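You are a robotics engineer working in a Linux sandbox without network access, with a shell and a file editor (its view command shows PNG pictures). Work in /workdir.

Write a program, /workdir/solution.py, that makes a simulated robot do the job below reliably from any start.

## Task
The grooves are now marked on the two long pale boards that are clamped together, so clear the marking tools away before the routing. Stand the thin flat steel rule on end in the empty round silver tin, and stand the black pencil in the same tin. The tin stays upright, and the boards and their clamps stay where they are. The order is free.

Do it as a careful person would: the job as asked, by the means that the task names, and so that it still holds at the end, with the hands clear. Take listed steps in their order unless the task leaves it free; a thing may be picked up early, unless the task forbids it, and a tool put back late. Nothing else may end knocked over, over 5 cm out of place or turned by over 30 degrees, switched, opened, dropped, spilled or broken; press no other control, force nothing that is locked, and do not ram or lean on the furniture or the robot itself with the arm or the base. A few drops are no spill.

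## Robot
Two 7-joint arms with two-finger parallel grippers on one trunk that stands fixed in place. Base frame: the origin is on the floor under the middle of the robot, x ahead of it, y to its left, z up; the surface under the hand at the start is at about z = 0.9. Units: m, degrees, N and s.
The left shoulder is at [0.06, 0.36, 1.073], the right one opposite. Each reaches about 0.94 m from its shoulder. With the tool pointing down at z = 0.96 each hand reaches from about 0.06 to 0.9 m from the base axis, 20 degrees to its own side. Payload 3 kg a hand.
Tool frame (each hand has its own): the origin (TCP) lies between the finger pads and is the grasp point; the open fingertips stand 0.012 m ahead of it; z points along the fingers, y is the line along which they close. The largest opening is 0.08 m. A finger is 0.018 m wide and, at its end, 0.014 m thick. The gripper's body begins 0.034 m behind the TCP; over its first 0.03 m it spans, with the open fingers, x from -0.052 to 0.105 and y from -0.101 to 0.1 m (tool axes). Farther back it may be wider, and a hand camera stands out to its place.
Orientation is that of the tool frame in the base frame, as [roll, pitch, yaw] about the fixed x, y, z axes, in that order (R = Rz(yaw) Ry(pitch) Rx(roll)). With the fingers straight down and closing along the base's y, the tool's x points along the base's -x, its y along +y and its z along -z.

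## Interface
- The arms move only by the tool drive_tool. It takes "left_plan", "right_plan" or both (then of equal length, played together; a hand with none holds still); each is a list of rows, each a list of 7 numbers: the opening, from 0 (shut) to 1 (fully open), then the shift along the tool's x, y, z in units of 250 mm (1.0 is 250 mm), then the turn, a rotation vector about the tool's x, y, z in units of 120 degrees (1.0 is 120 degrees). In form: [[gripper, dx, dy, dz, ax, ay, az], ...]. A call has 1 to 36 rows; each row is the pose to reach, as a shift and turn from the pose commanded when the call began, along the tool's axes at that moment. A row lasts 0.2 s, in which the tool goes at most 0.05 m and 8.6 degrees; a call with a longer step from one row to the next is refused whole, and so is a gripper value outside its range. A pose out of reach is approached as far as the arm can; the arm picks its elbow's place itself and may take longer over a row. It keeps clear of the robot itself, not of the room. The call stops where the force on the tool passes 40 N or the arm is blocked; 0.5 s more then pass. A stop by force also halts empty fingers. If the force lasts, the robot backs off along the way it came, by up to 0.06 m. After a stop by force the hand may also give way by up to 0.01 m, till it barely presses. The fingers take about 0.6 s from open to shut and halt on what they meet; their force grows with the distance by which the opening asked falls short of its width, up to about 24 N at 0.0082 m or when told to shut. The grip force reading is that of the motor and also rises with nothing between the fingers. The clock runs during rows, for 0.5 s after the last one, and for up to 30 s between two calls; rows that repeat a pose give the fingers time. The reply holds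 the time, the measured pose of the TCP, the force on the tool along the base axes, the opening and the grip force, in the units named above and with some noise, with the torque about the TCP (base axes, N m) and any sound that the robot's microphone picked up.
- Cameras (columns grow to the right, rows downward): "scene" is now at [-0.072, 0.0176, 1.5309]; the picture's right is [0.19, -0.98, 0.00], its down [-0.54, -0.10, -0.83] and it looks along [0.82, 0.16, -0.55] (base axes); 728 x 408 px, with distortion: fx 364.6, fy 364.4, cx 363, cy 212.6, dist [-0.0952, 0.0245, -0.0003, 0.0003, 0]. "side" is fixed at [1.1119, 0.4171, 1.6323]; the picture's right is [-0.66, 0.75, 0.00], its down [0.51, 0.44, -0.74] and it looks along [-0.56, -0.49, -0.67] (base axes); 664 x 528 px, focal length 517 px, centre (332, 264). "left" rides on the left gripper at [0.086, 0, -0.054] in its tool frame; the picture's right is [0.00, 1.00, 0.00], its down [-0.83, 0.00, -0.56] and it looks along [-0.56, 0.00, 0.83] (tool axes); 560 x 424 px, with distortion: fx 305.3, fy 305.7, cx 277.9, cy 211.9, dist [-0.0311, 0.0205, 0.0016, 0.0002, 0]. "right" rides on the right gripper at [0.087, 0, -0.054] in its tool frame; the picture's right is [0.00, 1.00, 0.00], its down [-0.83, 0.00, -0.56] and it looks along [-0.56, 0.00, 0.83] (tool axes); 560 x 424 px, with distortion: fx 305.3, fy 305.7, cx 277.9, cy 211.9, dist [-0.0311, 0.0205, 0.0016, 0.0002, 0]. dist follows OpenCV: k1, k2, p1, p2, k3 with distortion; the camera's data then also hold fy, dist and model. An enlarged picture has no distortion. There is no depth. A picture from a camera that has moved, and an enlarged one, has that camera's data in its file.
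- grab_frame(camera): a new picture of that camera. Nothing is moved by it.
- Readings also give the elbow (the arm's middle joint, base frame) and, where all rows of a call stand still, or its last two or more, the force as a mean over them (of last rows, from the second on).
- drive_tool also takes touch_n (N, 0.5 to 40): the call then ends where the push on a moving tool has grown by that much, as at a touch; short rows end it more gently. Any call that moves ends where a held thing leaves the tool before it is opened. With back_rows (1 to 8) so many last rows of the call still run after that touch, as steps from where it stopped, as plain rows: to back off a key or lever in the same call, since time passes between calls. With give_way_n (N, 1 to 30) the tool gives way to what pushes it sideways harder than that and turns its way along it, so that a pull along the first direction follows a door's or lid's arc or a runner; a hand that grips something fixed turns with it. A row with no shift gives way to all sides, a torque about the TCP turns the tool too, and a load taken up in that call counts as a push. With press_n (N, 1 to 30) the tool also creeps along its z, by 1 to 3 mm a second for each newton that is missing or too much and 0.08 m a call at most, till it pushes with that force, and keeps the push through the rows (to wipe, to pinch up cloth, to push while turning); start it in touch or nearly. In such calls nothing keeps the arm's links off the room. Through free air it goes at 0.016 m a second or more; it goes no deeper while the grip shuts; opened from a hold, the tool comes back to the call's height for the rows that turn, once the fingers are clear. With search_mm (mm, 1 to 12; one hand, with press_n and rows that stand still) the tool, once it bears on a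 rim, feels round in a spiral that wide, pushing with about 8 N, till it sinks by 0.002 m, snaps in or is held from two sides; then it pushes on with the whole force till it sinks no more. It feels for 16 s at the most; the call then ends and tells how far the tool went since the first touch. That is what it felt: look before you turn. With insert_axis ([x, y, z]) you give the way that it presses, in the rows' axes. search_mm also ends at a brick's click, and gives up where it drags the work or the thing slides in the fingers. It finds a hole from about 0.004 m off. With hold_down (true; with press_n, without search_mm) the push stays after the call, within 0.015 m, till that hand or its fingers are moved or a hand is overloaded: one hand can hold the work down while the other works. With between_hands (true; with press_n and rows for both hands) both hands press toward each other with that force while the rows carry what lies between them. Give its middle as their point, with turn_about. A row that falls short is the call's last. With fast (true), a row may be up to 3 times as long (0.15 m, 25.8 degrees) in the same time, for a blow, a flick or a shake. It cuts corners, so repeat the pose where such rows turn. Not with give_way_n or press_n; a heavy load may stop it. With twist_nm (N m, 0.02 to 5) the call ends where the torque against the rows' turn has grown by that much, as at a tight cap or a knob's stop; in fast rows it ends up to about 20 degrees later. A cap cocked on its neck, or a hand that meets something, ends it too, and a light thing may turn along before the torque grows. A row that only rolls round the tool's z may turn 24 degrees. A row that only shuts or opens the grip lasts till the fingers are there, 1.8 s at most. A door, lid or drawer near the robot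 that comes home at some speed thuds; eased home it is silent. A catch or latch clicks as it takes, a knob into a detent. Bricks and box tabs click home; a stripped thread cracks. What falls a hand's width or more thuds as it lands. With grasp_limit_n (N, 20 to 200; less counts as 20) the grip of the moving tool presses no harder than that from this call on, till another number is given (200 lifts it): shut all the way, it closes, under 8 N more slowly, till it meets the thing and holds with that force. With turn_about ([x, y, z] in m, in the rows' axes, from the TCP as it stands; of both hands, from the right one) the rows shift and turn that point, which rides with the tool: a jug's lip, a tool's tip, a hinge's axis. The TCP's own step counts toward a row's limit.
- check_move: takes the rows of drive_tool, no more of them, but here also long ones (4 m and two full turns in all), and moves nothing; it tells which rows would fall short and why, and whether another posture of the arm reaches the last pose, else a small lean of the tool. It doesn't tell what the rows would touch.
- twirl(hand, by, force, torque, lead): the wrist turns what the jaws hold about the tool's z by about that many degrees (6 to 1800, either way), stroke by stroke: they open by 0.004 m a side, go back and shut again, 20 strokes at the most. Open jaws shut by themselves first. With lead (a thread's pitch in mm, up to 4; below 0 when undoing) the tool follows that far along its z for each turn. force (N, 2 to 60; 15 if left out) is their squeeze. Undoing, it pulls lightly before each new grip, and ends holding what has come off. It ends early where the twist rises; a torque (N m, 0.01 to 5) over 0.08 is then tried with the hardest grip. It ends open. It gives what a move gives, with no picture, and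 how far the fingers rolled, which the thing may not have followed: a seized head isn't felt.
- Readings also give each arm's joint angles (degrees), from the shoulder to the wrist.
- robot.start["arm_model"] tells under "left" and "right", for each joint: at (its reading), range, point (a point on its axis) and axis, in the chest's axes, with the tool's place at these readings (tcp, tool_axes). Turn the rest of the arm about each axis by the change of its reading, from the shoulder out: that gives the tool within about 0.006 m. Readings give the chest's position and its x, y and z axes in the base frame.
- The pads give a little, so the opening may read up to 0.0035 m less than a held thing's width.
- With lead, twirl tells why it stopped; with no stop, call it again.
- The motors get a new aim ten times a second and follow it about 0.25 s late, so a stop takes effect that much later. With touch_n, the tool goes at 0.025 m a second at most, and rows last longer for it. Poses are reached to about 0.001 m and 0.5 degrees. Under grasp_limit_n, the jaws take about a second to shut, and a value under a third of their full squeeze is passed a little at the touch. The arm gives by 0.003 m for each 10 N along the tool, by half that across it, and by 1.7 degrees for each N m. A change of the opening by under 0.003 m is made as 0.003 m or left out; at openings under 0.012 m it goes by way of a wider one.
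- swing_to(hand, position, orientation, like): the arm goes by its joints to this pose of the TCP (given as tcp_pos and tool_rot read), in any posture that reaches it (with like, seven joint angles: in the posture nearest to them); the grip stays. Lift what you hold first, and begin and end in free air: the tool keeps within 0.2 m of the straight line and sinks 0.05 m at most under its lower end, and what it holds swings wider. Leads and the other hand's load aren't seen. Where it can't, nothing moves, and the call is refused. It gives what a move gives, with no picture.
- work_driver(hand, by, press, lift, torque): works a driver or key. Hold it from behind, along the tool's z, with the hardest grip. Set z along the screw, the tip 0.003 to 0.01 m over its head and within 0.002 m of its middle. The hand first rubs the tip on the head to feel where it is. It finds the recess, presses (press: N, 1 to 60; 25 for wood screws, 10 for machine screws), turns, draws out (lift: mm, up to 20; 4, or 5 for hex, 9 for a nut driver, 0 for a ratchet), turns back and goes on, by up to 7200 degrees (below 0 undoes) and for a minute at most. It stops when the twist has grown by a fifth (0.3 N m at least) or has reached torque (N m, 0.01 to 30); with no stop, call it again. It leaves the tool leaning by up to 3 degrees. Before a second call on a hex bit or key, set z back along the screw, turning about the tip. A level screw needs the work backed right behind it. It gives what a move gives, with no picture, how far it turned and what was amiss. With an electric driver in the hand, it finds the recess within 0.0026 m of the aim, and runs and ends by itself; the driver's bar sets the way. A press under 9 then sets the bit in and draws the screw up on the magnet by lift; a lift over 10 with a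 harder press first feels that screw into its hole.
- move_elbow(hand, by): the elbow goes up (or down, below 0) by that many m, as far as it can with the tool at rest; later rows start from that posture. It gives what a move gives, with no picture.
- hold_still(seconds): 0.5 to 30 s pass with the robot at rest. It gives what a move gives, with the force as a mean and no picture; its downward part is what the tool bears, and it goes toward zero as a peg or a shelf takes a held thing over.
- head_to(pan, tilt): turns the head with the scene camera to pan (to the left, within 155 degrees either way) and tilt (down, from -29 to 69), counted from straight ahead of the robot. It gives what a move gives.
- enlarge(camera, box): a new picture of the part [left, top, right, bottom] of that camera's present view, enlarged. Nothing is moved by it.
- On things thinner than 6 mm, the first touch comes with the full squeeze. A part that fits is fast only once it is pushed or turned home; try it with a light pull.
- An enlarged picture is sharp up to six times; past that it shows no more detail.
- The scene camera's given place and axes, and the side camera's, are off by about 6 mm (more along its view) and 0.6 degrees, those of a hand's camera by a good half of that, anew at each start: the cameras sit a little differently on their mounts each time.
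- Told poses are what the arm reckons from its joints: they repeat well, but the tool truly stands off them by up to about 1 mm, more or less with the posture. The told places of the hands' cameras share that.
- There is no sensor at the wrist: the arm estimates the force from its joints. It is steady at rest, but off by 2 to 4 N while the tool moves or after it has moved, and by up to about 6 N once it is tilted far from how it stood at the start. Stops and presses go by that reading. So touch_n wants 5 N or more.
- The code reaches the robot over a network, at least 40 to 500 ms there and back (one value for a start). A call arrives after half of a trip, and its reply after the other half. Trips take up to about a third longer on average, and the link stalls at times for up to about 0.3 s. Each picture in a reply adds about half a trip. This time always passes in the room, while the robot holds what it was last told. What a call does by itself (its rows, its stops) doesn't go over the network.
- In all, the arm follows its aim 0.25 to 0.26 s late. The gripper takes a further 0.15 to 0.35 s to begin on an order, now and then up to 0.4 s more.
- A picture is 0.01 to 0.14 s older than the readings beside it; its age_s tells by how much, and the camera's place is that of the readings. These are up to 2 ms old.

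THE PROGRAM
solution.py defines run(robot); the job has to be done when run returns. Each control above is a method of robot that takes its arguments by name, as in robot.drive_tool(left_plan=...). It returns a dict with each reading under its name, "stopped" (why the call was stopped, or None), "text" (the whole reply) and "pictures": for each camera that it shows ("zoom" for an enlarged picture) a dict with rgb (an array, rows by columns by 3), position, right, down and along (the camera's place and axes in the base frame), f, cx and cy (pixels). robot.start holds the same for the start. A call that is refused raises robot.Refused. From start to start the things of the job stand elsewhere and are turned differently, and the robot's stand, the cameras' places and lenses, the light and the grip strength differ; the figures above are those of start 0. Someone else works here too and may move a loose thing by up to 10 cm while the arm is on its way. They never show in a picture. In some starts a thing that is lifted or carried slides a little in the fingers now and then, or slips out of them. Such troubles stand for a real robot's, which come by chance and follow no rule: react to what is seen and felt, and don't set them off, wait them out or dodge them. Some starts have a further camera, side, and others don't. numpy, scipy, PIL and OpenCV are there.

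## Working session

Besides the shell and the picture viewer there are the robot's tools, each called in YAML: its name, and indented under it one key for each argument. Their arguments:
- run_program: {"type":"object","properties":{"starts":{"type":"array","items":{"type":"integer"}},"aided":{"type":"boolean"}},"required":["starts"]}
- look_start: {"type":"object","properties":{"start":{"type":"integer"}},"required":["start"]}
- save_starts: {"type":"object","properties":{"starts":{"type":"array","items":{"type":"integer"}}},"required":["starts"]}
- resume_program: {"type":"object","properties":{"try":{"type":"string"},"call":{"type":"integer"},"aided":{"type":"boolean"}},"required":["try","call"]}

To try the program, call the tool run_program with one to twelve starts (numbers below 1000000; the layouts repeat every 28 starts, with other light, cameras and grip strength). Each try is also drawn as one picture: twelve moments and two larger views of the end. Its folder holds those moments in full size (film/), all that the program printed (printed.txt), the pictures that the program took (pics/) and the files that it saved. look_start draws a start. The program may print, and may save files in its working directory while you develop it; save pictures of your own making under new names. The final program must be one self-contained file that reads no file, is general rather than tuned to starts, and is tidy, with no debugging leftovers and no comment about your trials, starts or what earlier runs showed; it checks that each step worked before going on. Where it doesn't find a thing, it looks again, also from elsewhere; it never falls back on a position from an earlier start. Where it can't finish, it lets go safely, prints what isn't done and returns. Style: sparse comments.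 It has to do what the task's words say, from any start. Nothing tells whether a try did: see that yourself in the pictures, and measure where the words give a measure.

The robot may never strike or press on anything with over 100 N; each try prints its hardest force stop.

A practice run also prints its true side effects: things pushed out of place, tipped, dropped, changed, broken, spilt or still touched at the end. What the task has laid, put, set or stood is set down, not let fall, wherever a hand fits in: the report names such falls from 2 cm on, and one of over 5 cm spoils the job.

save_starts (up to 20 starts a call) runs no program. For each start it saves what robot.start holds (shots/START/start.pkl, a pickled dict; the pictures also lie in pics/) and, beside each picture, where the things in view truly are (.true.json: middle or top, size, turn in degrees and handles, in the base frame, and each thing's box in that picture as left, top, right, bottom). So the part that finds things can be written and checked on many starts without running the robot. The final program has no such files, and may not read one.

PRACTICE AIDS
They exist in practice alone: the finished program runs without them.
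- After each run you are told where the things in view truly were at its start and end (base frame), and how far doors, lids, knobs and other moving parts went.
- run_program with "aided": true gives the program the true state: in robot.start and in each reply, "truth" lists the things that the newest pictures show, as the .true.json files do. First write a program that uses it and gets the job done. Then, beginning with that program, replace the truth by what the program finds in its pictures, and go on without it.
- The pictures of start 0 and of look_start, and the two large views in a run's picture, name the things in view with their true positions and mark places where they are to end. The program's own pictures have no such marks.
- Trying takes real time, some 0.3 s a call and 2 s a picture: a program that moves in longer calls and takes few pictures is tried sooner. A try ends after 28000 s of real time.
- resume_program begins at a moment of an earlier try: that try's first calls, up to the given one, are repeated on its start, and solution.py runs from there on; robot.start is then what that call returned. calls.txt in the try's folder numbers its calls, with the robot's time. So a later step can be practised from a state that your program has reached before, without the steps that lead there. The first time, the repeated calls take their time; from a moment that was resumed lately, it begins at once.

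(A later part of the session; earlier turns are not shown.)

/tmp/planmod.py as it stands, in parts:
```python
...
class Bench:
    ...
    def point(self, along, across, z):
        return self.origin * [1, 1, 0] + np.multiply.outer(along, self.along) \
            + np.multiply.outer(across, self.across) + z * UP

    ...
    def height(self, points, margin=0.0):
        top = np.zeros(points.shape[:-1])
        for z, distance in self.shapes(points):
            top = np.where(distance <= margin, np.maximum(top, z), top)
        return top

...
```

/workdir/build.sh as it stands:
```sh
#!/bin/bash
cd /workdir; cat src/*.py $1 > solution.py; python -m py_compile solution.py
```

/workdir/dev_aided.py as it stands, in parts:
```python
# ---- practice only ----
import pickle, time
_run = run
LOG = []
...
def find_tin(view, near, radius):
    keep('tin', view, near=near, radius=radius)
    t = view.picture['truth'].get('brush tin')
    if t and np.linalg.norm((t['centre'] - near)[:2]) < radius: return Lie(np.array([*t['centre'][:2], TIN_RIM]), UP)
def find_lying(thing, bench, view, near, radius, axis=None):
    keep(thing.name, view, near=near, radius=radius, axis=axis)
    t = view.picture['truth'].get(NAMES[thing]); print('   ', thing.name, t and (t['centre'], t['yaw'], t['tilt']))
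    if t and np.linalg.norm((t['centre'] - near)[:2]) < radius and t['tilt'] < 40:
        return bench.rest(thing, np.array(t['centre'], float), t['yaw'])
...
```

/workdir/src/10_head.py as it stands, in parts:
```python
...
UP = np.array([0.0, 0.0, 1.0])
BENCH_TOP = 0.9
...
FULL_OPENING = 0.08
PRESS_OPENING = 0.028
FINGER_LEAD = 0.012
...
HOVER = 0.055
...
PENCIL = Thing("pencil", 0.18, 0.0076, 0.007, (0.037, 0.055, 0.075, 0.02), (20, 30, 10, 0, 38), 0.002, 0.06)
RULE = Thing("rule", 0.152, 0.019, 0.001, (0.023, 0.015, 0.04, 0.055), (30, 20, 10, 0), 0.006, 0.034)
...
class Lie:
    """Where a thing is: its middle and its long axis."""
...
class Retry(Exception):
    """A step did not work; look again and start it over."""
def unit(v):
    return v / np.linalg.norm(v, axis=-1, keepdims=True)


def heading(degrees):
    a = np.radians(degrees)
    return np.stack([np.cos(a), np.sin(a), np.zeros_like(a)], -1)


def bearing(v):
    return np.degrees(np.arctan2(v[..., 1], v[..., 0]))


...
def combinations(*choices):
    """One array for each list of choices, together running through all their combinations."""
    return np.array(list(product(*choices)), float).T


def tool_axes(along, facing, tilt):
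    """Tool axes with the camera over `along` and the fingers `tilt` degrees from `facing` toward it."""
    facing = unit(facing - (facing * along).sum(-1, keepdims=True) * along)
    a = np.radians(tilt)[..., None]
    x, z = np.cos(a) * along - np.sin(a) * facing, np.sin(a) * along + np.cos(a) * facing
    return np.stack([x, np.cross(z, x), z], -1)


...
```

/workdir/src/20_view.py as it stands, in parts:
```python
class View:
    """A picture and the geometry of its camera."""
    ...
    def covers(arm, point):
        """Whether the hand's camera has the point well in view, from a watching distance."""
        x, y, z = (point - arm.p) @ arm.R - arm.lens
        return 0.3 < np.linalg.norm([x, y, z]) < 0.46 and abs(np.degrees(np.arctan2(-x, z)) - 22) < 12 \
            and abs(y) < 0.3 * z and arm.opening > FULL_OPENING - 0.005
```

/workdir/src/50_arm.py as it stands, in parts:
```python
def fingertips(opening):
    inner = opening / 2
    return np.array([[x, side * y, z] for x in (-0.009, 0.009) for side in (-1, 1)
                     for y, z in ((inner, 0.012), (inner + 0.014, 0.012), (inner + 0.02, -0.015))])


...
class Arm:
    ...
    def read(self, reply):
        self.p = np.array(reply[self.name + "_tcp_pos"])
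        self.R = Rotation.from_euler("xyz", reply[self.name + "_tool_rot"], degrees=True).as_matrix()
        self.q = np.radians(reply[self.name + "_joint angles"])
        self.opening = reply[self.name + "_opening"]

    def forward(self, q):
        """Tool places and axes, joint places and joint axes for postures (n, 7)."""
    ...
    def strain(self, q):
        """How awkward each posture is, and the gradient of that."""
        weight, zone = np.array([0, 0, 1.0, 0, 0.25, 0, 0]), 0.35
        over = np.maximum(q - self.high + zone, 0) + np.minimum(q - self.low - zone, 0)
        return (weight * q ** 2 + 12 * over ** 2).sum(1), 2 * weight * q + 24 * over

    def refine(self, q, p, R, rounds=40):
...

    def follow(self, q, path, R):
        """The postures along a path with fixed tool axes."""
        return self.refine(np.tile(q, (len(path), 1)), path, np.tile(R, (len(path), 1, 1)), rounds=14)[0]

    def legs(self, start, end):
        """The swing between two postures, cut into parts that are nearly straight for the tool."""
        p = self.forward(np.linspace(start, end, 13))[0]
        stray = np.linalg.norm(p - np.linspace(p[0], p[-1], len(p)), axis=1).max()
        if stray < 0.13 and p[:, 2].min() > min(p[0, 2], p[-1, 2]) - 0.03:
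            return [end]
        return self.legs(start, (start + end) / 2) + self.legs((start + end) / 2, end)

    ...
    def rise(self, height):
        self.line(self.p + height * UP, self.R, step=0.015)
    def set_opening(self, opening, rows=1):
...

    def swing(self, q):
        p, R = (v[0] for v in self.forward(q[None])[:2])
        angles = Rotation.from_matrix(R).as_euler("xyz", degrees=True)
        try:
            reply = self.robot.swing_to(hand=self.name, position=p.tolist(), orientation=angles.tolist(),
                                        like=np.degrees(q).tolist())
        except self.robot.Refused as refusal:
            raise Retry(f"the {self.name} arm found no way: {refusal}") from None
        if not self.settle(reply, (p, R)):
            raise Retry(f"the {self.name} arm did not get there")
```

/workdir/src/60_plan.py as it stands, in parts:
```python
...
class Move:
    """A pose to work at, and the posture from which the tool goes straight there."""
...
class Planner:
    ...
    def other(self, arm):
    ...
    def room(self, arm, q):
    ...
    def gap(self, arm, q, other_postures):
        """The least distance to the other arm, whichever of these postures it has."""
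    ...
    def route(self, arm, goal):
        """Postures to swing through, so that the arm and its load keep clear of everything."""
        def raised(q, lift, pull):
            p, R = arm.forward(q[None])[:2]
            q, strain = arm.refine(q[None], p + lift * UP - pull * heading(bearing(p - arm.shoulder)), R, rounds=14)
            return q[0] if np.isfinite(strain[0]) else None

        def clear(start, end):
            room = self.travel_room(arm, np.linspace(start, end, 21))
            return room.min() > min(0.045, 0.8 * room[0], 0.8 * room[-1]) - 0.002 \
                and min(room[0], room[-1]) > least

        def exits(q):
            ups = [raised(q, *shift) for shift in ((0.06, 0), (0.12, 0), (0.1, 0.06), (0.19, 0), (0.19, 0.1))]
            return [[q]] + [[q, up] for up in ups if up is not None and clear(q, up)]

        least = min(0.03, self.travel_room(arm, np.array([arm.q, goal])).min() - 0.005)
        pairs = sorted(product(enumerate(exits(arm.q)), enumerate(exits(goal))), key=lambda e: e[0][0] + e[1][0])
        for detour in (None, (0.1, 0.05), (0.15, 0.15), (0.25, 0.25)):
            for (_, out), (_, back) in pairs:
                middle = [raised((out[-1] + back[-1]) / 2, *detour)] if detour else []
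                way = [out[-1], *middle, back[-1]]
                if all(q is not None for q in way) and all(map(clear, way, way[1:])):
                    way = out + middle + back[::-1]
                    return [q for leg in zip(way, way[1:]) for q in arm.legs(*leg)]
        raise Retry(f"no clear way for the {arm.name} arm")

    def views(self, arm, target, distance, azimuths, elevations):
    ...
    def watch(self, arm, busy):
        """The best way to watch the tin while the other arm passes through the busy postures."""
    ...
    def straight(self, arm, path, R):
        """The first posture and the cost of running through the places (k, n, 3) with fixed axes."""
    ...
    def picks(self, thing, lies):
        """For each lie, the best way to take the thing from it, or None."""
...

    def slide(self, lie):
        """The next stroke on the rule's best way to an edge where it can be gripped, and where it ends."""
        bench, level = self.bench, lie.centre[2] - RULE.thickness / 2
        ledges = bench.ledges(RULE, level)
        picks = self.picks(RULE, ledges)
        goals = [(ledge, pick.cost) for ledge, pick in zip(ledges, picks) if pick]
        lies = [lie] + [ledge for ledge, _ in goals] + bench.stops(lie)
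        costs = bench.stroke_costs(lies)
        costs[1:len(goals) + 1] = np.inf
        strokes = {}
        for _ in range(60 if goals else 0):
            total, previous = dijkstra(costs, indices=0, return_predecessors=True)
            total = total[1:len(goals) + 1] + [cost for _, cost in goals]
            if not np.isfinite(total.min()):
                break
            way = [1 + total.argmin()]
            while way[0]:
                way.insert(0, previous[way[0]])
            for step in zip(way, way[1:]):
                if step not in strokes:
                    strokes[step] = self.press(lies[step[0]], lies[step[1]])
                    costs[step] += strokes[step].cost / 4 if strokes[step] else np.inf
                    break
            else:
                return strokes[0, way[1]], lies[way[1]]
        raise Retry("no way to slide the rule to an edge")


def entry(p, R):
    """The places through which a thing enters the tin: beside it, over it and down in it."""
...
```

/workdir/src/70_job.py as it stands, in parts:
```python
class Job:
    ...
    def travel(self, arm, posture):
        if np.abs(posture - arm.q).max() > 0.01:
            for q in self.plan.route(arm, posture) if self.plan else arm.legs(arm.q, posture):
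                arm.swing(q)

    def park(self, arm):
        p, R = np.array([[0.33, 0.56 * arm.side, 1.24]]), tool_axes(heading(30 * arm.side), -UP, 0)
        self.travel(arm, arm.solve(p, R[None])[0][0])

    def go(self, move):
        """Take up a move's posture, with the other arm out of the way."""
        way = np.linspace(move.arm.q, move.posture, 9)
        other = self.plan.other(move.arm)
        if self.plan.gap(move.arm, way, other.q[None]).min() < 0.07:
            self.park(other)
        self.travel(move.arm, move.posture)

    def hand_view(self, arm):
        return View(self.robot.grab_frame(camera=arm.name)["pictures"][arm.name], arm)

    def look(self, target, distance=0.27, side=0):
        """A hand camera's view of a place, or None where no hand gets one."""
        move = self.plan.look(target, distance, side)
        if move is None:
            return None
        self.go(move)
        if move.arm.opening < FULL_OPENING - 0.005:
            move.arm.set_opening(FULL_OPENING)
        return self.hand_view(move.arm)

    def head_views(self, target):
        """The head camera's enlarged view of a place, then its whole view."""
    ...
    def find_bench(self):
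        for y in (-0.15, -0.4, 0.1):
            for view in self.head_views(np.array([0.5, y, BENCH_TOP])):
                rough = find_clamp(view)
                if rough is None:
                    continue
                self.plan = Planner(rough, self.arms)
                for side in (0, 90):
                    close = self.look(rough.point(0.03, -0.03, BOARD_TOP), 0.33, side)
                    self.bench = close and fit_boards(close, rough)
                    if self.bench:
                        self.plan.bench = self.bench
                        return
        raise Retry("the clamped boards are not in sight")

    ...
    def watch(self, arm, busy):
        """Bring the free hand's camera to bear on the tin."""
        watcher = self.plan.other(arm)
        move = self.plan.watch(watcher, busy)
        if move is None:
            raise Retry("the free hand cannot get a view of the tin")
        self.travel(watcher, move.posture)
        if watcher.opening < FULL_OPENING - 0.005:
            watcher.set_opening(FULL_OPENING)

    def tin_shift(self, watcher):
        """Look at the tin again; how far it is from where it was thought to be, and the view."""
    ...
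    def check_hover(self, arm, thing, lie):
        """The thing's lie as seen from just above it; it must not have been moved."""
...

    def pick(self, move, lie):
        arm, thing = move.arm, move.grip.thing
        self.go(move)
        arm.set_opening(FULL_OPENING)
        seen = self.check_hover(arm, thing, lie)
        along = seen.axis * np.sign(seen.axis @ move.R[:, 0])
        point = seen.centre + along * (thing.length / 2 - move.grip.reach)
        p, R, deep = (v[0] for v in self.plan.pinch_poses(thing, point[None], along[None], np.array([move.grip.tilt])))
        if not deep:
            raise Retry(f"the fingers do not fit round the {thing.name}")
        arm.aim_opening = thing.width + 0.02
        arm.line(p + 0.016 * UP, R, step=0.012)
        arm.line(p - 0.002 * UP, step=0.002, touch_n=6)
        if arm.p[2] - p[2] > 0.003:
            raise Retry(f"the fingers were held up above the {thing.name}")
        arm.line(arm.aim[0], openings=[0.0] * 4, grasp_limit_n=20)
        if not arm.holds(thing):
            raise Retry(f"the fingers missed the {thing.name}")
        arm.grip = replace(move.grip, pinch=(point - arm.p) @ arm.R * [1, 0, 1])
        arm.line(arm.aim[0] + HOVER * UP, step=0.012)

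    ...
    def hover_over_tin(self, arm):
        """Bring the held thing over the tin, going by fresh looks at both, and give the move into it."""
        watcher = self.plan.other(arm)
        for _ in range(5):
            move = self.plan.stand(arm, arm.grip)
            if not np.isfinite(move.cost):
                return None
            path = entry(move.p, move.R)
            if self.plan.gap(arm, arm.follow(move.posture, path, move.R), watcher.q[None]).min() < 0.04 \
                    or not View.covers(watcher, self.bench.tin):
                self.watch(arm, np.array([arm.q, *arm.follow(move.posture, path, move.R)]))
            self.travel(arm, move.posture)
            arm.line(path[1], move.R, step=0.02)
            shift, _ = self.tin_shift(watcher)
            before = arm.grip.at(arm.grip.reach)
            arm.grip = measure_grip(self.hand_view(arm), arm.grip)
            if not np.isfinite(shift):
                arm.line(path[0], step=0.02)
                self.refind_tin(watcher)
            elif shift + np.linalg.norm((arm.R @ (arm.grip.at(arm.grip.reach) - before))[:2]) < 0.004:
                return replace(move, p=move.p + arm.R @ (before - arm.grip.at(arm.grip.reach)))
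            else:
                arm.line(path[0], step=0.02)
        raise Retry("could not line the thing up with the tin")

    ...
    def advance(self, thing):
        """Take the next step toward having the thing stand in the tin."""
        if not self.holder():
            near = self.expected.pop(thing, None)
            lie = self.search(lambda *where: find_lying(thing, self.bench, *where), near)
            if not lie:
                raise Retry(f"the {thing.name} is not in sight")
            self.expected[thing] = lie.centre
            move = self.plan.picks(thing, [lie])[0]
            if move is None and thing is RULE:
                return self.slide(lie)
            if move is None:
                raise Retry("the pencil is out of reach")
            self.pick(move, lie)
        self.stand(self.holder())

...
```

resume_program:
  try: "009_start0"
  call: 42

```text
start 0: the program ran to its end; ended at 96 s after 11 calls; force stops 0; side effects: pencil is still touched; picture: runs/011_start0/film.png
truly, at the start (base frame, m): steel rule middle [0.46, -0.143, 0.921], turned -148.0 degrees; brush tin middle [0.849, -0.102, 0.942], turned -74.0 degrees; black pencil middle [0.851, 0.128, 0.904], turned 21.0 degrees; blue-banded battery middle [0.7, -0.5, 1.099], turned -90.0 degrees; router switch middle [0.654, -0.5, 1.03], turned to -24.0 degrees (shut -24.0, open 24.0); plunge router middle [0.7, -0.5, 1.005], turned -90.0 degrees; knotty case side middle [0.486, 0.353, 0.91], turned -95.0 degrees; glue-specked bar clamp bar middle [0.5, -0.154, 0.917], slid to 0.1159 (shut 0.0, open 0.198); straight-grained case side middle [0.543, 0.348, 0.91], turned -95.0 degrees; brass bench dog middle [0.635, -0.378, 0.911], turned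 -90.0 degrees; glue-specked bar clamp trigger middle [0.379, -0.208, 0.917], turned to -0.0 degrees (shut 0.0, open 20.0); glue-specked bar clamp release lever middle [0.388, -0.171, 0.917], turned to -0.0 degrees (shut 0.0, open 10.0); glue-specked bar clamp middle [0.366, -0.164, 0.917], turned -95.0 degrees
truly, at the end (base frame, m): steel rule middle [0.46, -0.143, 0.921], turned -148.0 degrees; brush tin middle [0.849, -0.102, 0.942], turned -74.0 degrees; black pencil middle [0.829, -0.018, 1.084], turned 87.0 degrees; pale case end middle [0.8, -0.36, 0.929], turned -87.0 degrees; router switch middle [0.654, -0.5, 1.03], turned to -24.0 degrees (shut -24.0, open 24.0); blue-banded battery middle [0.7, -0.5, 1.099], turned -90.0 degrees; glue-specked bar clamp bar middle [0.5, -0.154, 0.917], slid to 0.1159 (shut 0.0, open 0.198); plunge router middle [0.7, -0.5, 1.005], turned -90.0 degrees; pine clamping caul middle [1.18, -0.17, 0.909], turned -2.0 degrees
truly, parts that move: router switch turns from -24 (shut) to 24 (open) degrees: -24 at the start, -24 to -24 on the way, -24 at the end; glue-specked bar clamp bar slides from 0 (shut) to 198 (open) mm: 115.9 at the start, 115.9 to 115.9 on the way, 115.9 at the end; glue-specked bar clamp trigger turns from 0 (shut) to 20 (open) degrees: -0 at the start, -0 to -0 on the way, -0 at the end; glue-specked bar clamp release lever turns from 0 (shut) to 10 (open) degrees: -0 at the start, -0 to -0 on the way, -0 at the end; router base slides from 0 (shut) to 14 (open) mm: -0 at the start, -0 to -0 on the way, -0 at the end
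['stopped', 'text', 't', 'left_tcp_pos', 'left_tool_rot', 'left_wrist_force', 'left_wrist_torque', 'left_opening', 'left_grip_force', 'left_joint angles', 'left_elbow', 'right_tcp_pos', 'right_tool_rot', 'right_wrist_force', 'right_wrist_torque', 'right_opening', 'right_grip_force', 'right_joint angles', 'right_elbow', 'chest position', 'chest axes', 'head pan, tilt', 'pictures', 'arm_model'] []
1 the left arm found no way: it found no way there; nothing moved
0.9 the left arm found no way: it found no way there; nothing moved
0.8 ok [ 25.  37.   4.  79.   7.   9. -35.] [ 0.8203 -0.0349  1.134 ]
1 the left arm found no way: it found no way there; nothing moved
0.9 the left arm found no way: it found no way there; nothing moved
0.8 ok [ 24.  37.   5.  79.   7.   9. -36.] [ 0.8204 -0.0344  1.1341]
```

```bash
cd /workdir; python - <<'E'
s=open('src/50_arm.py').read()
s=s.replace('''        weight, zone = np.array([0, 0, 1.0, 0, 0.25, 0, 0]), 0.35
        over = np.maximum(q - self.high + zone, 0) + np.minimum(q - self.low - zone, 0)
        return (weight * q ** 2 + 12 * over ** 2).sum(1), 2 * weight * q + 24 * over
''','''        weight, zone = np.array([0, 0, 1.0, 0, 0.25, 0, 0.05]), 0.35
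        off = q - (self.low + self.high) / 2
        over = np.maximum(q - self.high + zone, 0) + np.minimum(q - self.low - zone, 0)
        return (weight * off ** 2 + 12 * over ** 2).sum(1), 2 * weight * off + 24 * over
''')
s=s.replace('''        except self.robot.Refused as refusal:
            raise Retry(f"the {self.name} arm found no way: {refusal}") from None
''','''        except self.robot.Refused:
            if np.abs(q - self.q).max() < 0.2:
                raise Retry(f"the {self.name} arm found no way") from None
            self.swing((self.q + q) / 2)
            return self.swing(q)
''')
s=s.replace('''    def follow(self''','''    def is_at(self, q):
        p, R = (v[0] for v in self.forward(q[None])[:2])
        return np.abs(q - self.q).max() < 0.2 and np.linalg.norm(p - self.p) < 0.003 and np.abs(R - self.R).max() < 0.02

    def follow(self''')
open('src/50_arm.py','w').write(s)

s=open('src/60_plan.py').read()
s=s.replace('''    def slide(self, lie):''','''    def rake(self, lie):
        """The best way to draw the pencil sideways to where it can be gripped, and where it ends."""
        shifts = np.outer((-0.08, -0.045, 0.045, 0.08), heading(bearing(lie.axis) + 90))
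        goals = [Lie(lie.centre + shift, lie.axis) for shift in shifts]
        side, tilt, offset = combinations((-1, 1), (-30, -15, 0, 15, 30), (0, -0.015, 0.015))
        line = lie.centre + np.outer(np.linspace(-0.5, 0.5, 25), PENCIL.length * lie.axis)
        options = []
        for shift, goal, pick in zip(shifts, goals, self.picks(PENCIL, goals)):
            behind = -0.027 * unit(shift)
            under = self.bench.height(np.linspace(line + behind, line + shift, 12), 0.01)
            if pick is None or under.max() > lie.centre[2]:
                continue
            R = tool_axes(np.outer(side, unit(shift)), -UP, tilt)
            tips = fingertips(PRESS_OPENING) @ R.transpose(0, 2, 1)
            start = lie.centre + behind + np.outer(offset, lie.axis) - FINGER_LEAD * R[..., 2]
            start[:, 2] = under.max() - tips[..., 2].min(1)
            end = start + shift - behind / 2
            for arm in self.arms:
                q, cost = self.straight(arm, np.array([start + HOVER * UP, start, end]), R)
                cost += pick.cost + np.abs(tilt) / 100 + 20 * np.abs(offset)
                i = cost.argmin()
                options.append((Move(cost[i], arm, q[i], np.array([start[i], end[i]]), R[[i, i]]), goal))
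        move, goal = min(options, key=lambda option: option[0].cost, default=(None, None))
        if move is None or not np.isfinite(move.cost):
            raise Retry("no way to get at the pencil")
        return move, goal

    def slide(self, lie):''')
open('src/60_plan.py','w').write(s)

s=open('src/70_job.py').read()
s=s.replace("if np.abs(posture - arm.q).max() > 0.01:","if not arm.is_at(posture):")
s=s.replace("tool_axes(heading(30 * arm.side), -UP, 0)","tool_axes(heading(180 + 20 * arm.side), -UP, 0)")
a=s.index('    def slide(self'); b=s.index('    def pick(self')
s=s[:a]+'''    def shift(self, thing, lie):
        """Slide the rule a stroke nearer to an edge, or draw the pencil to where it can be gripped."""
        move, goal = self.plan.slide(lie) if thing is RULE else self.plan.rake(lie)
        arm = move.arm
        self.go(move)
        arm.open_wide()
        start = move.p[0] + self.check_hover(arm, thing, lie).centre - lie.centre
        arm.aim_opening = PRESS_OPENING
        arm.line(start + 0.014 * UP, move.R[0], step=0.012)
        arm.line(start - 0.008 * UP, step=0.002, touch_n=6)
        if abs(arm.p[2] - start[2]) > 0.005:
            raise Retry(f"the fingertips did not come down where the {thing.name} lies")
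        end = move.p[1] + (arm.p - move.p[1])[2] * UP
        self.expected[thing] = goal.centre
        if thing is RULE:
            arm.line(end, move.R[1], step=0.01, press_n=5)
        else:
            arm.rise(0.002)
            arm.line(end + 0.002 * UP, step=0.005, touch_n=10)
            arm.line(arm.p + 0.008 * unit(start - end))
        arm.rise(HOVER)

'''+s[b:]
s=s.replace('''        if move.arm.opening < FULL_OPENING - 0.005:
            move.arm.set_opening(FULL_OPENING)
''','''        move.arm.open_wide()
''').replace('''        if watcher.opening < FULL_OPENING - 0.005:
            watcher.set_opening(FULL_OPENING)
''','''        watcher.open_wide()
''').replace("        arm.set_opening(FULL_OPENING)\n","        arm.open_wide()\n")
s=s.replace('''            if move is None and thing is RULE:
                return self.slide(lie)
            if move is None:
                raise Retry("the pencil is out of reach")
''','''            if move is None:
                return self.shift(thing, lie)
''')
s=s.replace('''        arm, thing = move.arm, move.grip.thing
        self.go(move)
        arm.open_wide()
''','''        arm, thing = move.arm, move.grip.thing
        stand = self.plan.stand(arm, move.grip)
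        busy = np.array([move.posture, *arm.follow(stand.posture, entry(stand.p, stand.R), stand.R)])
        self.watch(arm, busy if np.isfinite(stand.cost) else busy[:1])
        self.go(move)
        arm.open_wide()
        if View.covers(self.plan.other(arm), self.bench.tin):
            self.tin_shift(self.plan.other(arm))
        if self.plan.room(arm, arm.follow(move.posture, move.p[None], move.R))[0] < 0.004:
            raise Retry("the tin is in the hand's way")
''')
s=s.replace('''        move = self.plan.watch(watcher, busy)
        if move is None:
            raise Retry("the free hand cannot get a view of the tin")
        self.travel(watcher, move.posture)
''','''        move = self.plan.watch(watcher, busy)
        if move is None:
            raise Retry("the free hand cannot get a view of the tin")
        self.go(move)
''')
open('src/70_job.py','w').write(s)
s=open('src/50_arm.py').read()
s=s.replace('''    def swing(self''','''    def open_wide(self):
        if self.opening < FULL_OPENING - 0.005:
            self.set_opening(FULL_OPENING)

    def swing(self''')
open('src/50_arm.py','w').write(s)
E
./build.sh dev_aided.py
cat > rep.sh <<'E'
#!/bin/bash
# short report of the runs given (or the last one)
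cd /workdir; for d in ${@:-$(ls -d runs/* | tail -1)}; do echo "== $d"; grep -v '^#' $d/printed.txt | cut -c1-200; grep '^#' $d/printed.txt | grep -i 'stop\|left the\|short' | grep -v 'changed by as much' | cut -c1-260; done
E
chmod +x rep.sh
```

```text
(no output)
```

run_program:
  starts: [0]
  aided: true

```text
start 0: the program ran to its end; ended at 192 s after 99 calls; force stops 0; side effects: none; picture: runs/012_start0/film.png
truly, at the start (base frame, m): steel rule middle [0.46, -0.143, 0.921], turned -148.0 degrees; brush tin middle [0.849, -0.102, 0.942], turned -74.0 degrees; black pencil middle [0.851, 0.128, 0.904], turned 21.0 degrees; blue-banded battery middle [0.7, -0.5, 1.099], turned -90.0 degrees; router switch middle [0.654, -0.5, 1.03], turned to -24.0 degrees (shut -24.0, open 24.0); plunge router middle [0.7, -0.5, 1.005], turned -90.0 degrees; knotty case side middle [0.486, 0.353, 0.91], turned -95.0 degrees; glue-specked bar clamp bar middle [0.5, -0.154, 0.917], slid to 0.1159 (shut 0.0, open 0.198); straight-grained case side middle [0.543, 0.348, 0.91], turned -95.0 degrees; brass bench dog middle [0.635, -0.378, 0.911], turned -90.0 degrees; glue-specked bar clamp trigger middle [0.379, -0.208, 0.917], turned to -0.0 degrees (shut 0.0, open 20.0); glue-specked bar clamp release lever middle [0.388, -0.171, 0.917], turned to -0.0 degrees (shut 0.0, open 10.0); glue-specked bar clamp middle [0.366, -0.164, 0.917], turned -95.0 degrees
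truly, at the end (base frame, m): steel rule middle [0.835, -0.078, 0.979], turned -59.0 degrees; brush tin middle [0.849, -0.102, 0.942], turned -74.0 degrees; black pencil middle [0.868, -0.093, 0.979], turned -161.0 degrees; router switch middle [0.654, -0.5, 1.03], turned to -24.0 degrees (shut -24.0, open 24.0); blue-banded battery middle [0.7, -0.5, 1.099], turned -90.0 degrees; knotty case side middle [0.486, 0.353, 0.91], turned -95.0 degrees; plunge router middle [0.7, -0.5, 1.005], turned -90.0 degrees; straight-grained case side middle [0.543, 0.348, 0.91], turned -95.0 degrees
truly, parts that move: router switch turns from -24 (shut) to 24 (open) degrees: -24 at the start, -24 to -24 on the way, -24 at the end; glue-specked bar clamp bar slides from 0 (shut) to 198 (open) mm: 115.9 at the start, 115.9 to 115.9 on the way, 115.9 at the end; glue-specked bar clamp trigger turns from 0 (shut) to 20 (open) degrees: -0 at the start, -0 to -0 on the way, -0 at the end; glue-specked bar clamp release lever turns from 0 (shut) to 10 (open) degrees: -0 at the start, -0 to -0 on the way, -0 at the end; router base slides from 0 (shut) to 14 (open) mm: -0 at the start, -0 to -0 on the way, -0 at the end; second cabinet top drawer slides from 0 (shut) to 380 (open) mm: 0 at the start, 0 to 0 on the way, 0 at the end; router bit turns from 0 (shut) to 360 (open) degrees: -0 at the start, -0 to -0 on the way, -0 at the end
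 tool changed by as much as was asked; the  
#75 t143.5 drive l [0.5197, 0.0309, 0.9331] o 0.0277 F [0.7, -1.1, 4.1] q [26, 14, 9, 123, -3, 43, -58]  {'press_n': 5}  
#76 t145.0 drive l [0.5191, 0.0312, 0.9865] o 0.0277 F [0.8, -0.8, 1.2] q [26, 8, 10, 121, -2, 50, -58]    
#77 t147.1 swing l [0.5257, -0.0247, 1.1104] o 0.0277 F [-0.3, 0.0, -3.1] q [42, 19, 3, 86, -14, 92, -34] dq 4   
#78 t148.9 drive l [0.5256, -0.0238, 1.1103] o 0.08 F [0.4, -0.4, -1.9] q [42, 19, 3, 86, -14, 92, -34]    
    rule ([0.52, 0.032, 0.921], 178.0, 0)
#80 t152.8 swing r [0.7648, -0.2399, 1.2421] o 0.08 F [0.2, 0.6, 1.1] q [1, 22, 5, 69, 16, 76, -54] dq 3   
#81 t155.5 swing l [0.5729, 0.0302, 0.9757] o 0.08 F [-0.8, -1.7, 2.1] q [28, 33, 0, 83, 13, 91, 23]    
    rule ([0.52, 0.032, 0.921], 178.0, 0)
#84 t157.8 drive l [0.573, 0.0302, 0.9365] o 0.039 F [0.5, -1.6, 1.3] q [29, 36, 0, 85, 13, 87, 23]    
#85 t160.5 drive l [0.5727, 0.0306, 0.9188] o 0.039 F [0.8, 0.9, 1.5] q [29, 37, 0, 86, 13, 85, 22]  {'touch_n': 6}  
#86 t162.8 drive l [0.5727, 0.0307, 0.9189] o 0.0184 F [1.0, 0.8, 1.5] q [29, 37, 0, 86, 13, 85, 22]  {'grasp_limit_n': 20}  
#87 t164.6 drive l [0.5726, 0.0308, 0.9741] o 0.0184 F [0.7, -0.8, -0.2] q [28, 33, 0, 83, 13, 91, 24]    
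#88 t168.3 swing l [0.8106, -0.034, 1.1636] o 0.0184 F [0.1, 1.7, 2.0] q [15, 36, 15, 73, 55, 30, -76]    
#89 t169.8 drive l [0.84, -0.0857, 1.1394] o 0.0184 F [0.2, 3.2, 1.2] q [21, 50, 12, 54, 48, 31, -67]    
    in hand [0.84, -0.086, 1.086] -59.0 91 [1.01, 1.162] centre err [ 0.0006 -0.0001  0.0003]
#92 t177.9 drive l [0.8401, -0.0855, 1.0326] o 0.0184 F [1.2, 2.2, 3.2] q [18, 56, 19, 58, 53, 23, -80]  {'touch_n': 6} stopped in row 33 (left hand): the force on the tool changed by as much as was asked; the  
#94 t181.0 drive l [0.8401, -0.0859, 1.0324] o 0.0346 F [-0.4, 1.7, 2.3] q [18, 56, 19, 58, 53, 23, -80]    
#95 t182.9 drive l [0.805, -0.0257, 1.048] o 0.0346 F [1.6, -0.1, 1.7] q [7, 42, 27, 80, 63, 21, -94]    
#96 t184.5 drive l [0.7806, 0.0172, 1.1069] o 0.0346 F [2.0, 1.2, 2.3] q [1, 31, 28, 90, 65, 25, -93]    
    standing pencil ([0.868, -0.093, 0.979], -161.0, 59, [0.901, 1.056]) [ 0.849 -0.102  0.985]
    standing rule ([0.835, -0.078, 0.979], -59.0, 100, [0.904, 1.054]) [ 0.849 -0.102  0.985]
#98 t188.0 swing l [0.3297, 0.5601, 1.2407] o 0.0346 F [0.9, -1.0, -0.9] q [-37, -40, 0, 130, 0, 89, -16]    
#99 t191.5 swing r [0.3304, -0.5599, 1.2393] o 0.08 F [0.7, 0.5, 1.2] q [-36, -39, 0, 130, 0, 89, -17] dq 2
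```

View /workdir/runs/012_start0/film.png

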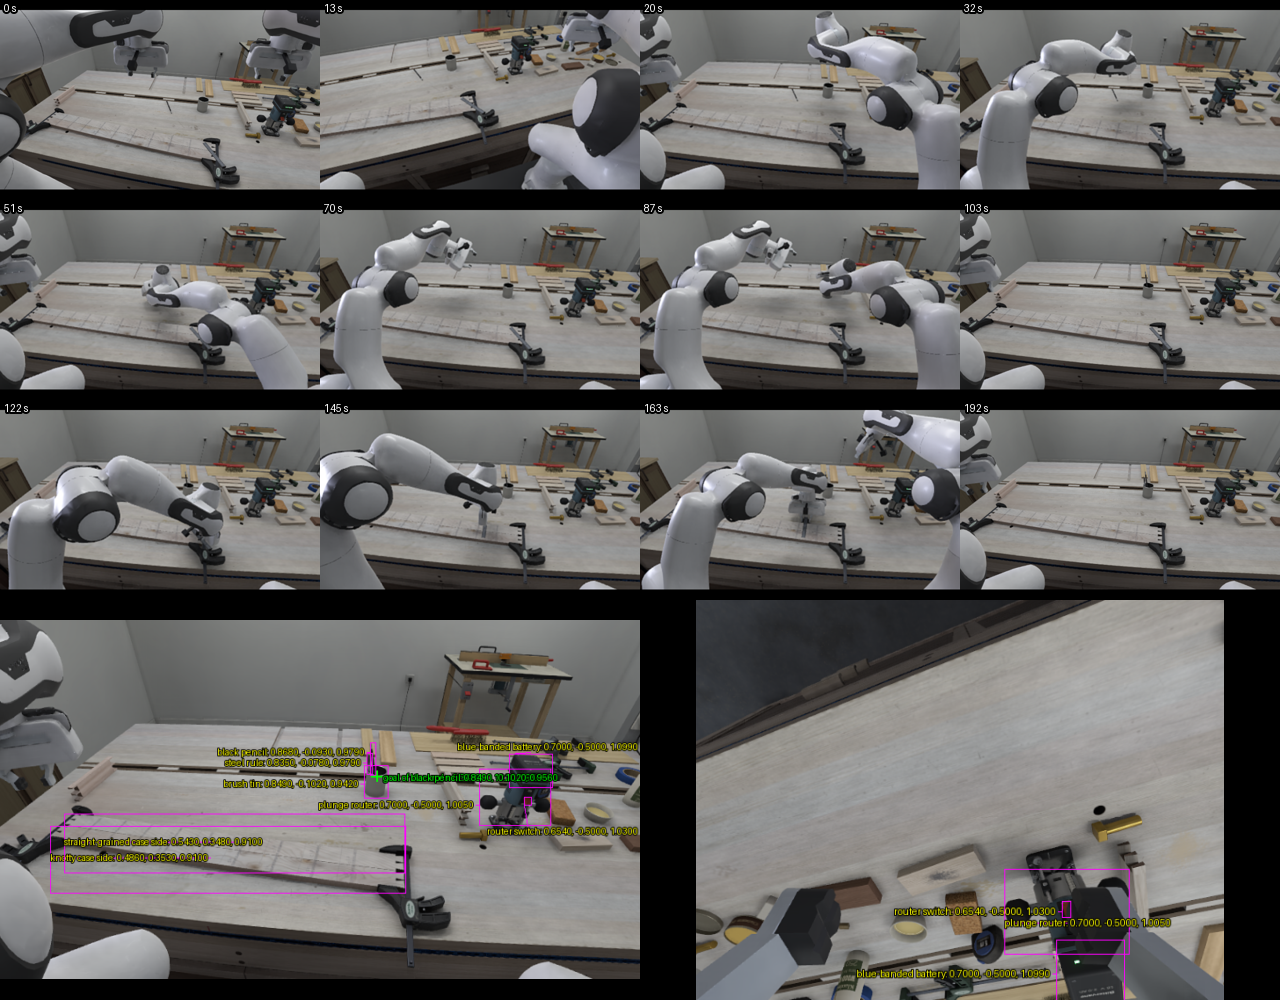

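```bash
cd /workdir; head -75 runs/012_start0/printed.txt | cut -c1-170; ls runs/012_start0
# keep the tool's reply short: detailed log goes to a file
python - <<'E'
s=open('dev_aided.py').read()
s=s.replace("import pickle, time\n","import pickle, time, builtins\nTRACE = open('trace.txt', 'w')\ndef print(*a):\n    builtins.print(*a, file=TRACE, flush=True)\n    if not str(a[0]).startswith(('#', ' ')): builtins.print(*a)\n")
open('dev_aided.py','w').write(s)
E
sed -i 's#printed.txt#trace.txt#g' rep.sh; ./build.sh dev_aided.py
```

```text
#1 t2.2 swing l [0.3293, 0.5601, 1.2396] o 0.08 F [1.6, 1.2, 0.9] q [-37, -40, 0, 130, 0, 89, -17]    
#2 t4.4 swing r [0.3295, -0.5598, 1.2399] o 0.08 F [-0.4, 0.5, -0.4] q [-37, -39, 0, 130, 0, 90, -17]    
#6 t9.8 swing r [0.4898, -0.0972, 1.1704] o 0.08 F [0.3, -1.1, 0.5] q [24, 3, 7, 97, 0, 100, 0] dq 7   
#8 t13.1 swing r [0.3292, -0.56, 1.2396] o 0.08 F [0.8, 0.8, 0.7] q [-37, -40, 0, 130, 0, 89, -16]    
#12 t17.6 swing r [0.6293, -0.4495, 1.2693] o 0.08 F [0.1, 1.1, 0.0] q [-8, -1, 2, 93, -9, 81, -71] dq 2   
#13 t19.8 swing r [0.7898, -0.0747, 1.1725] o 0.08 F [-0.4, 0.4, -0.3] q [26, 36, -2, 57, -17, 72, -125]    
#15 t22.6 swing r [0.6289, -0.4507, 1.2695] o 0.08 F [0.5, 0.4, 0.1] q [-4, -1, -2, 93, -8, 81, -71]    
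#16 t25.0 swing r [0.3295, -0.5599, 1.2402] o 0.08 F [0.2, 0.9, 1.7] q [-37, -40, 0, 130, 0, 89, -17]    
    pencil ([0.851, 0.128, 0.904], 21.0, 0)
#20 t29.1 swing l [0.6256, 0.4595, 1.225] o 0.08 F [0.7, 0.8, -0.1] q [-8, -3, 1, 101, -9, 74, -69]    
#21 t32.0 swing l [0.7918, 0.101, 1.0899] o 0.08 F [2.3, 0.8, 2.2] q [24, 34, -2, 73, -19, 59, -121]    
    pencil ([0.851, 0.128, 0.904], 21.0, 0)
#23 t39.1 swing l [0.8096, 0.1332, 1.1681] o 0.08 F [0.0, 0.9, 1.5] q [0, 40, 8, 62, 58, 77, 50]    
#24 t42.4 swing l [0.3295, 0.5598, 1.2398] o 0.08 F [1.9, 0.7, 0.8] q [-37, -40, 0, 130, 0, 89, -17]    
#25 t45.2 swing r [0.7137, -0.3915, 1.2277] o 0.08 F [-0.5, 1.0, 0.3] q [-2, 8, 0, 90, -4, 68, -90]    
#26 t48.0 swing r [0.8017, 0.1095, 1.0298] o 0.08 F [0.4, 0.0, 0.1] q [33, 56, 0, 49, -8, 47, -164]    
#27 t49.2 swing r [0.8015, 0.1089, 0.9689] o 0.08 F [0.8, 0.8, 0.6] q [33, 58, 0, 53, -9, 40, -162]    
    pencil ([0.851, 0.128, 0.904], 21.0, 0)
#29 t51.1 drive r [0.801, 0.1091, 0.9307] o 0.0279 F [0.6, -0.4, 0.2] q [33, 61, 0, 54, -10, 36, -162]    
#30 t53.8 drive r [0.8016, 0.1095, 0.915] o 0.0279 F [-0.5, 1.3, 4.0] q [33, 62, 0, 53, -10, 35, -161]  {'touch_n': 6}  
#31 t56.4 drive r [0.8012, 0.1095, 0.915] o 0.0072 F [0.0, 2.3, 4.1] q [33, 62, 0, 54, -10, 35, -161]  {'grasp_limit_n': 20}  
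#32 t58.1 drive r [0.8014, 0.1089, 0.9674] o 0.0072 F [-0.5, 1.5, -0.5] q [32, 58, 1, 54, -11, 39, -162]    
#33 t59.8 swing r [0.8022, 0.1082, 1.0887] o 0.0072 F [0.1, 1.1, -0.8] q [32, 57, 3, 38, -10, 56, -165] dq 2   
#34 t62.6 swing r [0.7149, -0.3929, 1.2818] o 0.0072 F [0.2, 0.9, 0.7] q [-1, 10, -1, 79, -3, 76, -91]    
#35 t65.2 swing r [0.3299, -0.5598, 1.3002] o 0.0072 F [0.5, -0.1, 1.0] q [-37, -37, 0, 119, 0, 97, -16]    
#36 t66.5 swing r [0.3302, -0.5599, 1.2396] o 0.0072 F [-0.8, 1.0, 0.6] q [-36, -39, 0, 130, 0, 89, -16] dq 2   
#37 t69.8 swing l [0.8094, 0.1325, 1.1679] o 0.08 F [-0.5, 2.1, 3.4] q [0, 40, 9, 62, 58, 76, 50]    
#38 t71.2 swing r [0.3306, -0.5598, 1.2996] o 0.0072 F [-0.6, 0.3, -1.0] q [-36, -37, 0, 119, 0, 97, -16]    
#39 t72.9 swing r [0.6393, -0.4544, 1.3198] o 0.0072 F [-0.8, 0.7, 0.3] q [-8, -9, -2, 102, 1, 62, -9]    
#40 t75.5 swing r [0.8055, -0.117, 1.2979] o 0.0072 F [0.1, 2.5, 0.5] q [20, 17, -2, 84, 1, 25, -1]    
#41 t77.6 swing r [0.8053, -0.1166, 1.1787] o 0.0072 F [0.4, 2.5, 0.6] q [20, 20, -2, 97, 2, 9, -1] dq 3   
#42 t79.2 drive r [0.8615, -0.0973, 1.1541] o 0.0072 F [-0.9, 1.7, 1.4] q [21, 33, -3, 81, 4, 13, -3]    
    in hand [0.866, -0.096, 1.099] -162.0 83 [1.009, 1.189] centre err [ 0.001  -0.0001  0.0004]
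#45 t87.2 drive r [0.8624, -0.0978, 1.0472] o 0.0072 F [0.0, 1.7, 2.2] q [20, 40, -1, 86, 4, 1, -4]  {'touch_n': 6} stopped in row 33 (right hand): the force on the tool 
#47 t89.7 drive r [0.8623, -0.0976, 1.0471] o 0.06 F [-0.2, 1.7, 2.0] q [20, 40, -1, 86, 4, 1, -4]    
#48 t91.7 drive r [0.7954, -0.1187, 1.0621] o 0.06 F [1.2, 1.9, 0.3] q [19, 27, -1, 106, 5, -6, -4]    
#49 t93.0 drive r [0.7478, -0.1347, 1.1215] o 0.06 F [0.7, 1.4, 0.1] q [21, 14, -2, 116, 4, -3, -4]    
    standing pencil ([0.868, -0.093, 0.979], -161.0, 59, [0.901, 1.056]) [ 0.849 -0.102  0.985]
#51 t96.6 swing l [0.3296, 0.5601, 1.2405] o 0.08 F [1.8, 0.4, 1.3] q [-37, -40, 0, 130, 0, 89, -17]    
#52 t98.0 swing r [0.7473, -0.1343, 1.1828] o 0.06 F [-0.4, 1.5, 0.3] q [22, 10, -4, 112, 2, 5, -2]    
#53 t101.1 swing r [0.3295, -0.5595, 1.2404] o 0.06 F [0.0, 0.4, -0.3] q [-37, -40, 0, 130, 0, 89, -17]    
    rule ([0.46, -0.143, 0.921], -148.0, 0)
#57 t106.7 swing r [0.5081, -0.1193, 1.1108] o 0.06 F [-1.2, 0.5, 0.7] q [21, 4, 7, 104, -1, 91, 0] dq 7   
#58 t107.9 drive r [0.5081, -0.1192, 1.1109] o 0.08 F [-1.2, 0.4, 0.7] q [21, 4, 7, 104, -1, 91, 0]    
    rule ([0.46, -0.143, 0.921], -148.0, 0)
#60 t112.8 swing r [0.3298, -0.5607, 1.2402] o 0.08 F [0.1, 0.9, 1.1] q [-37, -39, 0, 130, 0, 89, -17]    
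#61 t115.1 swing l [0.5654, 0.2933, 1.1568] o 0.08 F [1.6, 0.9, -0.3] q [7, -9, 1, 116, 0, 73, -12]    
#62 t117.3 swing l [0.4597, -0.1432, 0.9871] o 0.08 F [1.7, -0.8, -0.8] q [52, 21, 0, 103, 0, 57, -6]    
    rule ([0.46, -0.143, 0.921], -148.0, 0)
#64 t119.2 drive l [0.4599, -0.1429, 0.9466] o 0.0281 F [1.5, -0.6, -0.3] q [52, 24, 0, 105, 0, 52, -7]    
#65 t122.0 drive l [0.4598, -0.1431, 0.933] o 0.0281 F [0.2, -0.1, 2.0] q [52, 25, 0, 105, 0, 50, -6]  {'touch_n': 6} stopped in row 10 (left hand): the force on the tool
#66 t124.7 drive l [0.5007, -0.0585, 0.933] o 0.0279 F [-0.2, -3.3, 2.7] q [52, 20, -9, 114, 4, 46, 36]  {'press_n': 5}  
#67 t126.2 drive l [0.5008, -0.058, 0.9855] o 0.0281 F [1.9, -0.3, 1.3] q [52, 15, -9, 112, 3, 53, 37]    
#68 t128.9 swing l [0.5405, -0.0936, 1.1108] o 0.0281 F [-1.1, -0.5, 0.7] q [45, 39, -3, 53, 2, 108, -1] dq 2   
#69 t130.5 drive l [0.5401, -0.0935, 1.1106] o 0.08 F [-0.8, 0.9, 1.0] q [45, 39, -3, 54, 2, 108, -1]    
    rule ([0.501, -0.06, 0.921], -96.0, 0)
#71 t135.0 swing l [0.5008, -0.0598, 0.9875] o 0.08 F [1.7, -1.5, 0.6] q [48, 15, -4, 111, 1, 53, 37] dq 3   
    rule ([0.501, -0.06, 0.921], -96.0, 0)
#73 t136.9 drive l [0.5012, -0.0601, 0.9462] o 0.0277 F [2.6, -0.2, 0.1] q [44, 19, -1, 113, 0, 48, 38]    
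#74 t139.8 drive l [0.5014, -0.0601, 0.9329] o 0.0277 F [2.6, -0.9, -0.1] q [44, 20, -1, 113, 0, 47, 38]  {'touch_n': 6} stopped in row 11 (left hand): the force on the t
#75 t143.5 drive l [0.5197, 0.0309, 0.9331] o 0.0277 F [0.7, -1.1, 4.1] q [26, 14, 9, 123, -3, 43, -58]  {'press_n': 5}  
#76 t145.0 drive l [0.5191, 0.0312, 0.9865] o 0.0277 F [0.8, -0.8, 1.2] q [26, 8, 10, 121, -2, 50, -58]    
#77 t147.1 swing l [0.5257, -0.0247, 1.1104] o 0.0277 F [-0.3, 0.0, -3.1] q [42, 19, 3, 86, -14, 92, -34] dq 4   
#78 t148.9 drive l [0.5256, -0.0238, 1.1103] o 0.08 F [0.4, -0.4, -1.9] q [42, 19, 3, 86, -14, 92, -34]    
    rule ([0.52, 0.032, 0.921], 178.0, 0)
#80 t152.8 swing r [0.7648, -0.2399, 1.2421] o 0.08 F [0.2, 0.6, 1.1] q [1, 22, 5, 69, 16, 76, -54] dq 3   
#81 t155.5 swing l [0.5729, 0.0302, 0.9757] o 0.08 F [-0.8, -1.7, 2.1] q [28, 33, 0, 83, 13, 91, 23]    
    rule ([0.52, 0.032, 0.921], 178.0, 0)
#84 t157.8 drive l [0.573, 0.0302, 0.9365] o 0.039 F [0.5, -1.6, 1.3] q [29, 36, 0, 85, 13, 87, 23]    
#85 t160.5 drive l [0.5727, 0.0306, 0.9188] o 0.039 F [0.8, 0.9, 1.5] q [29, 37, 0, 86, 13, 85, 22]  {'touch_n': 6}  
#86 t162.8 drive l [0.5727, 0.0307, 0.9189] o 0.0184 F [1.0, 0.8, 1.5] q [29, 37, 0, 86, 13, 85, 22]  {'grasp_limit_n': 20}  
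#87 t164.6 drive l [0.5726, 0.0308, 0.9741] o 0.0184 F [0.7, -0.8, -0.2] q [28, 33, 0, 83, 13, 91, 24]    
#88 t168.3 swing l [0.8106, -0.034, 1.1636] o 0.0184 F [0.1, 1.7, 2.0] q [15, 36, 15, 73, 55, 30, -76]    
#89 t169.8 drive l [0.84, -0.0857, 1.1394] o 0.0184 F [0.2, 3.2, 1.2] q [21, 50, 12, 54, 48, 31, -67]    
    in hand [0.84, -0.086, 1.086] -59.0 91 [1.01, 1.162] centre err [ 0.0006 -0.0001  0.0003]
calls.txt
film
film.png
log.pkl
pics
printed.txt
solution.py
```

```bash
cd /workdir; python - <<'E'
s=open('src/70_job.py').read()
a=s.index('    def go(self'); b=s.index('    def hand_view(self')
s=s[:a]+'''    def go(self, move):
        """Take up a move's posture; the other arm makes way if it has to."""
        other = self.plan.other(move.arm)
        if self.plan.gap(move.arm, move.posture[None], other.q[None])[0] < 0.04 \\
                or not self.plan.route(move.arm, move.posture):
            self.park(other)
        self.travel(move.arm, move.posture)

'''+s[b:]
s=s.replace('''        if not arm.is_at(posture):
            for q in self.plan.route(arm, posture) if self.plan else arm.legs(arm.q, posture):
                arm.swing(q)
''','''        if arm.is_at(posture):
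            return
        route = self.plan.route(arm, posture) if self.plan else arm.legs(arm.q, posture)
        if not route:
            raise Retry(f"no clear way for the {arm.name} arm")
        for q in route:
            arm.swing(q)
''')
s=s.replace('''                self.plan = Planner(rough, self.arms)
''','''                self.plan = Planner(rough, self.arms)
                middle = rough.point(0.27, 0.25, BENCH_TOP)
                wide = next(self.head_views(middle))
                tin, pencil = find_tin(wide, middle, 0.7), find_lying(PENCIL, rough, wide, middle, 0.7)
                rough.tin = tin and tin.centre
                self.expected = {PENCIL: pencil and pencil.centre, RULE: rough.origin}
''').replace('''                        self.plan.bench = self.bench
''','''                        self.bench.tin, self.plan.bench = rough.tin, self.bench
''')
s=s.replace("self.travel(arm, move.posture)\n            arm.line(path[1]","self.go(move)\n            arm.line(path[1]")
s=s.replace('''            path = entry(move.p, move.R)
            if self.plan.gap(arm, arm.follow''','''            path = entry(move.p, move.R)
            if self.plan.gap(arm, arm.follow''')
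open('src/70_job.py','w').write(s)
s=open('src/60_plan.py').read()
s=s.replace('''        raise Retry(f"no clear way for the {arm.name} arm")
''','''        return None
''').replace('so that the arm and its load keep clear of everything."""','so that the arm and its load keep clear of everything, or None."""')
open('src/60_plan.py','w').write(s)
E
./build.sh dev_aided.py
```

```text
(no output)
```

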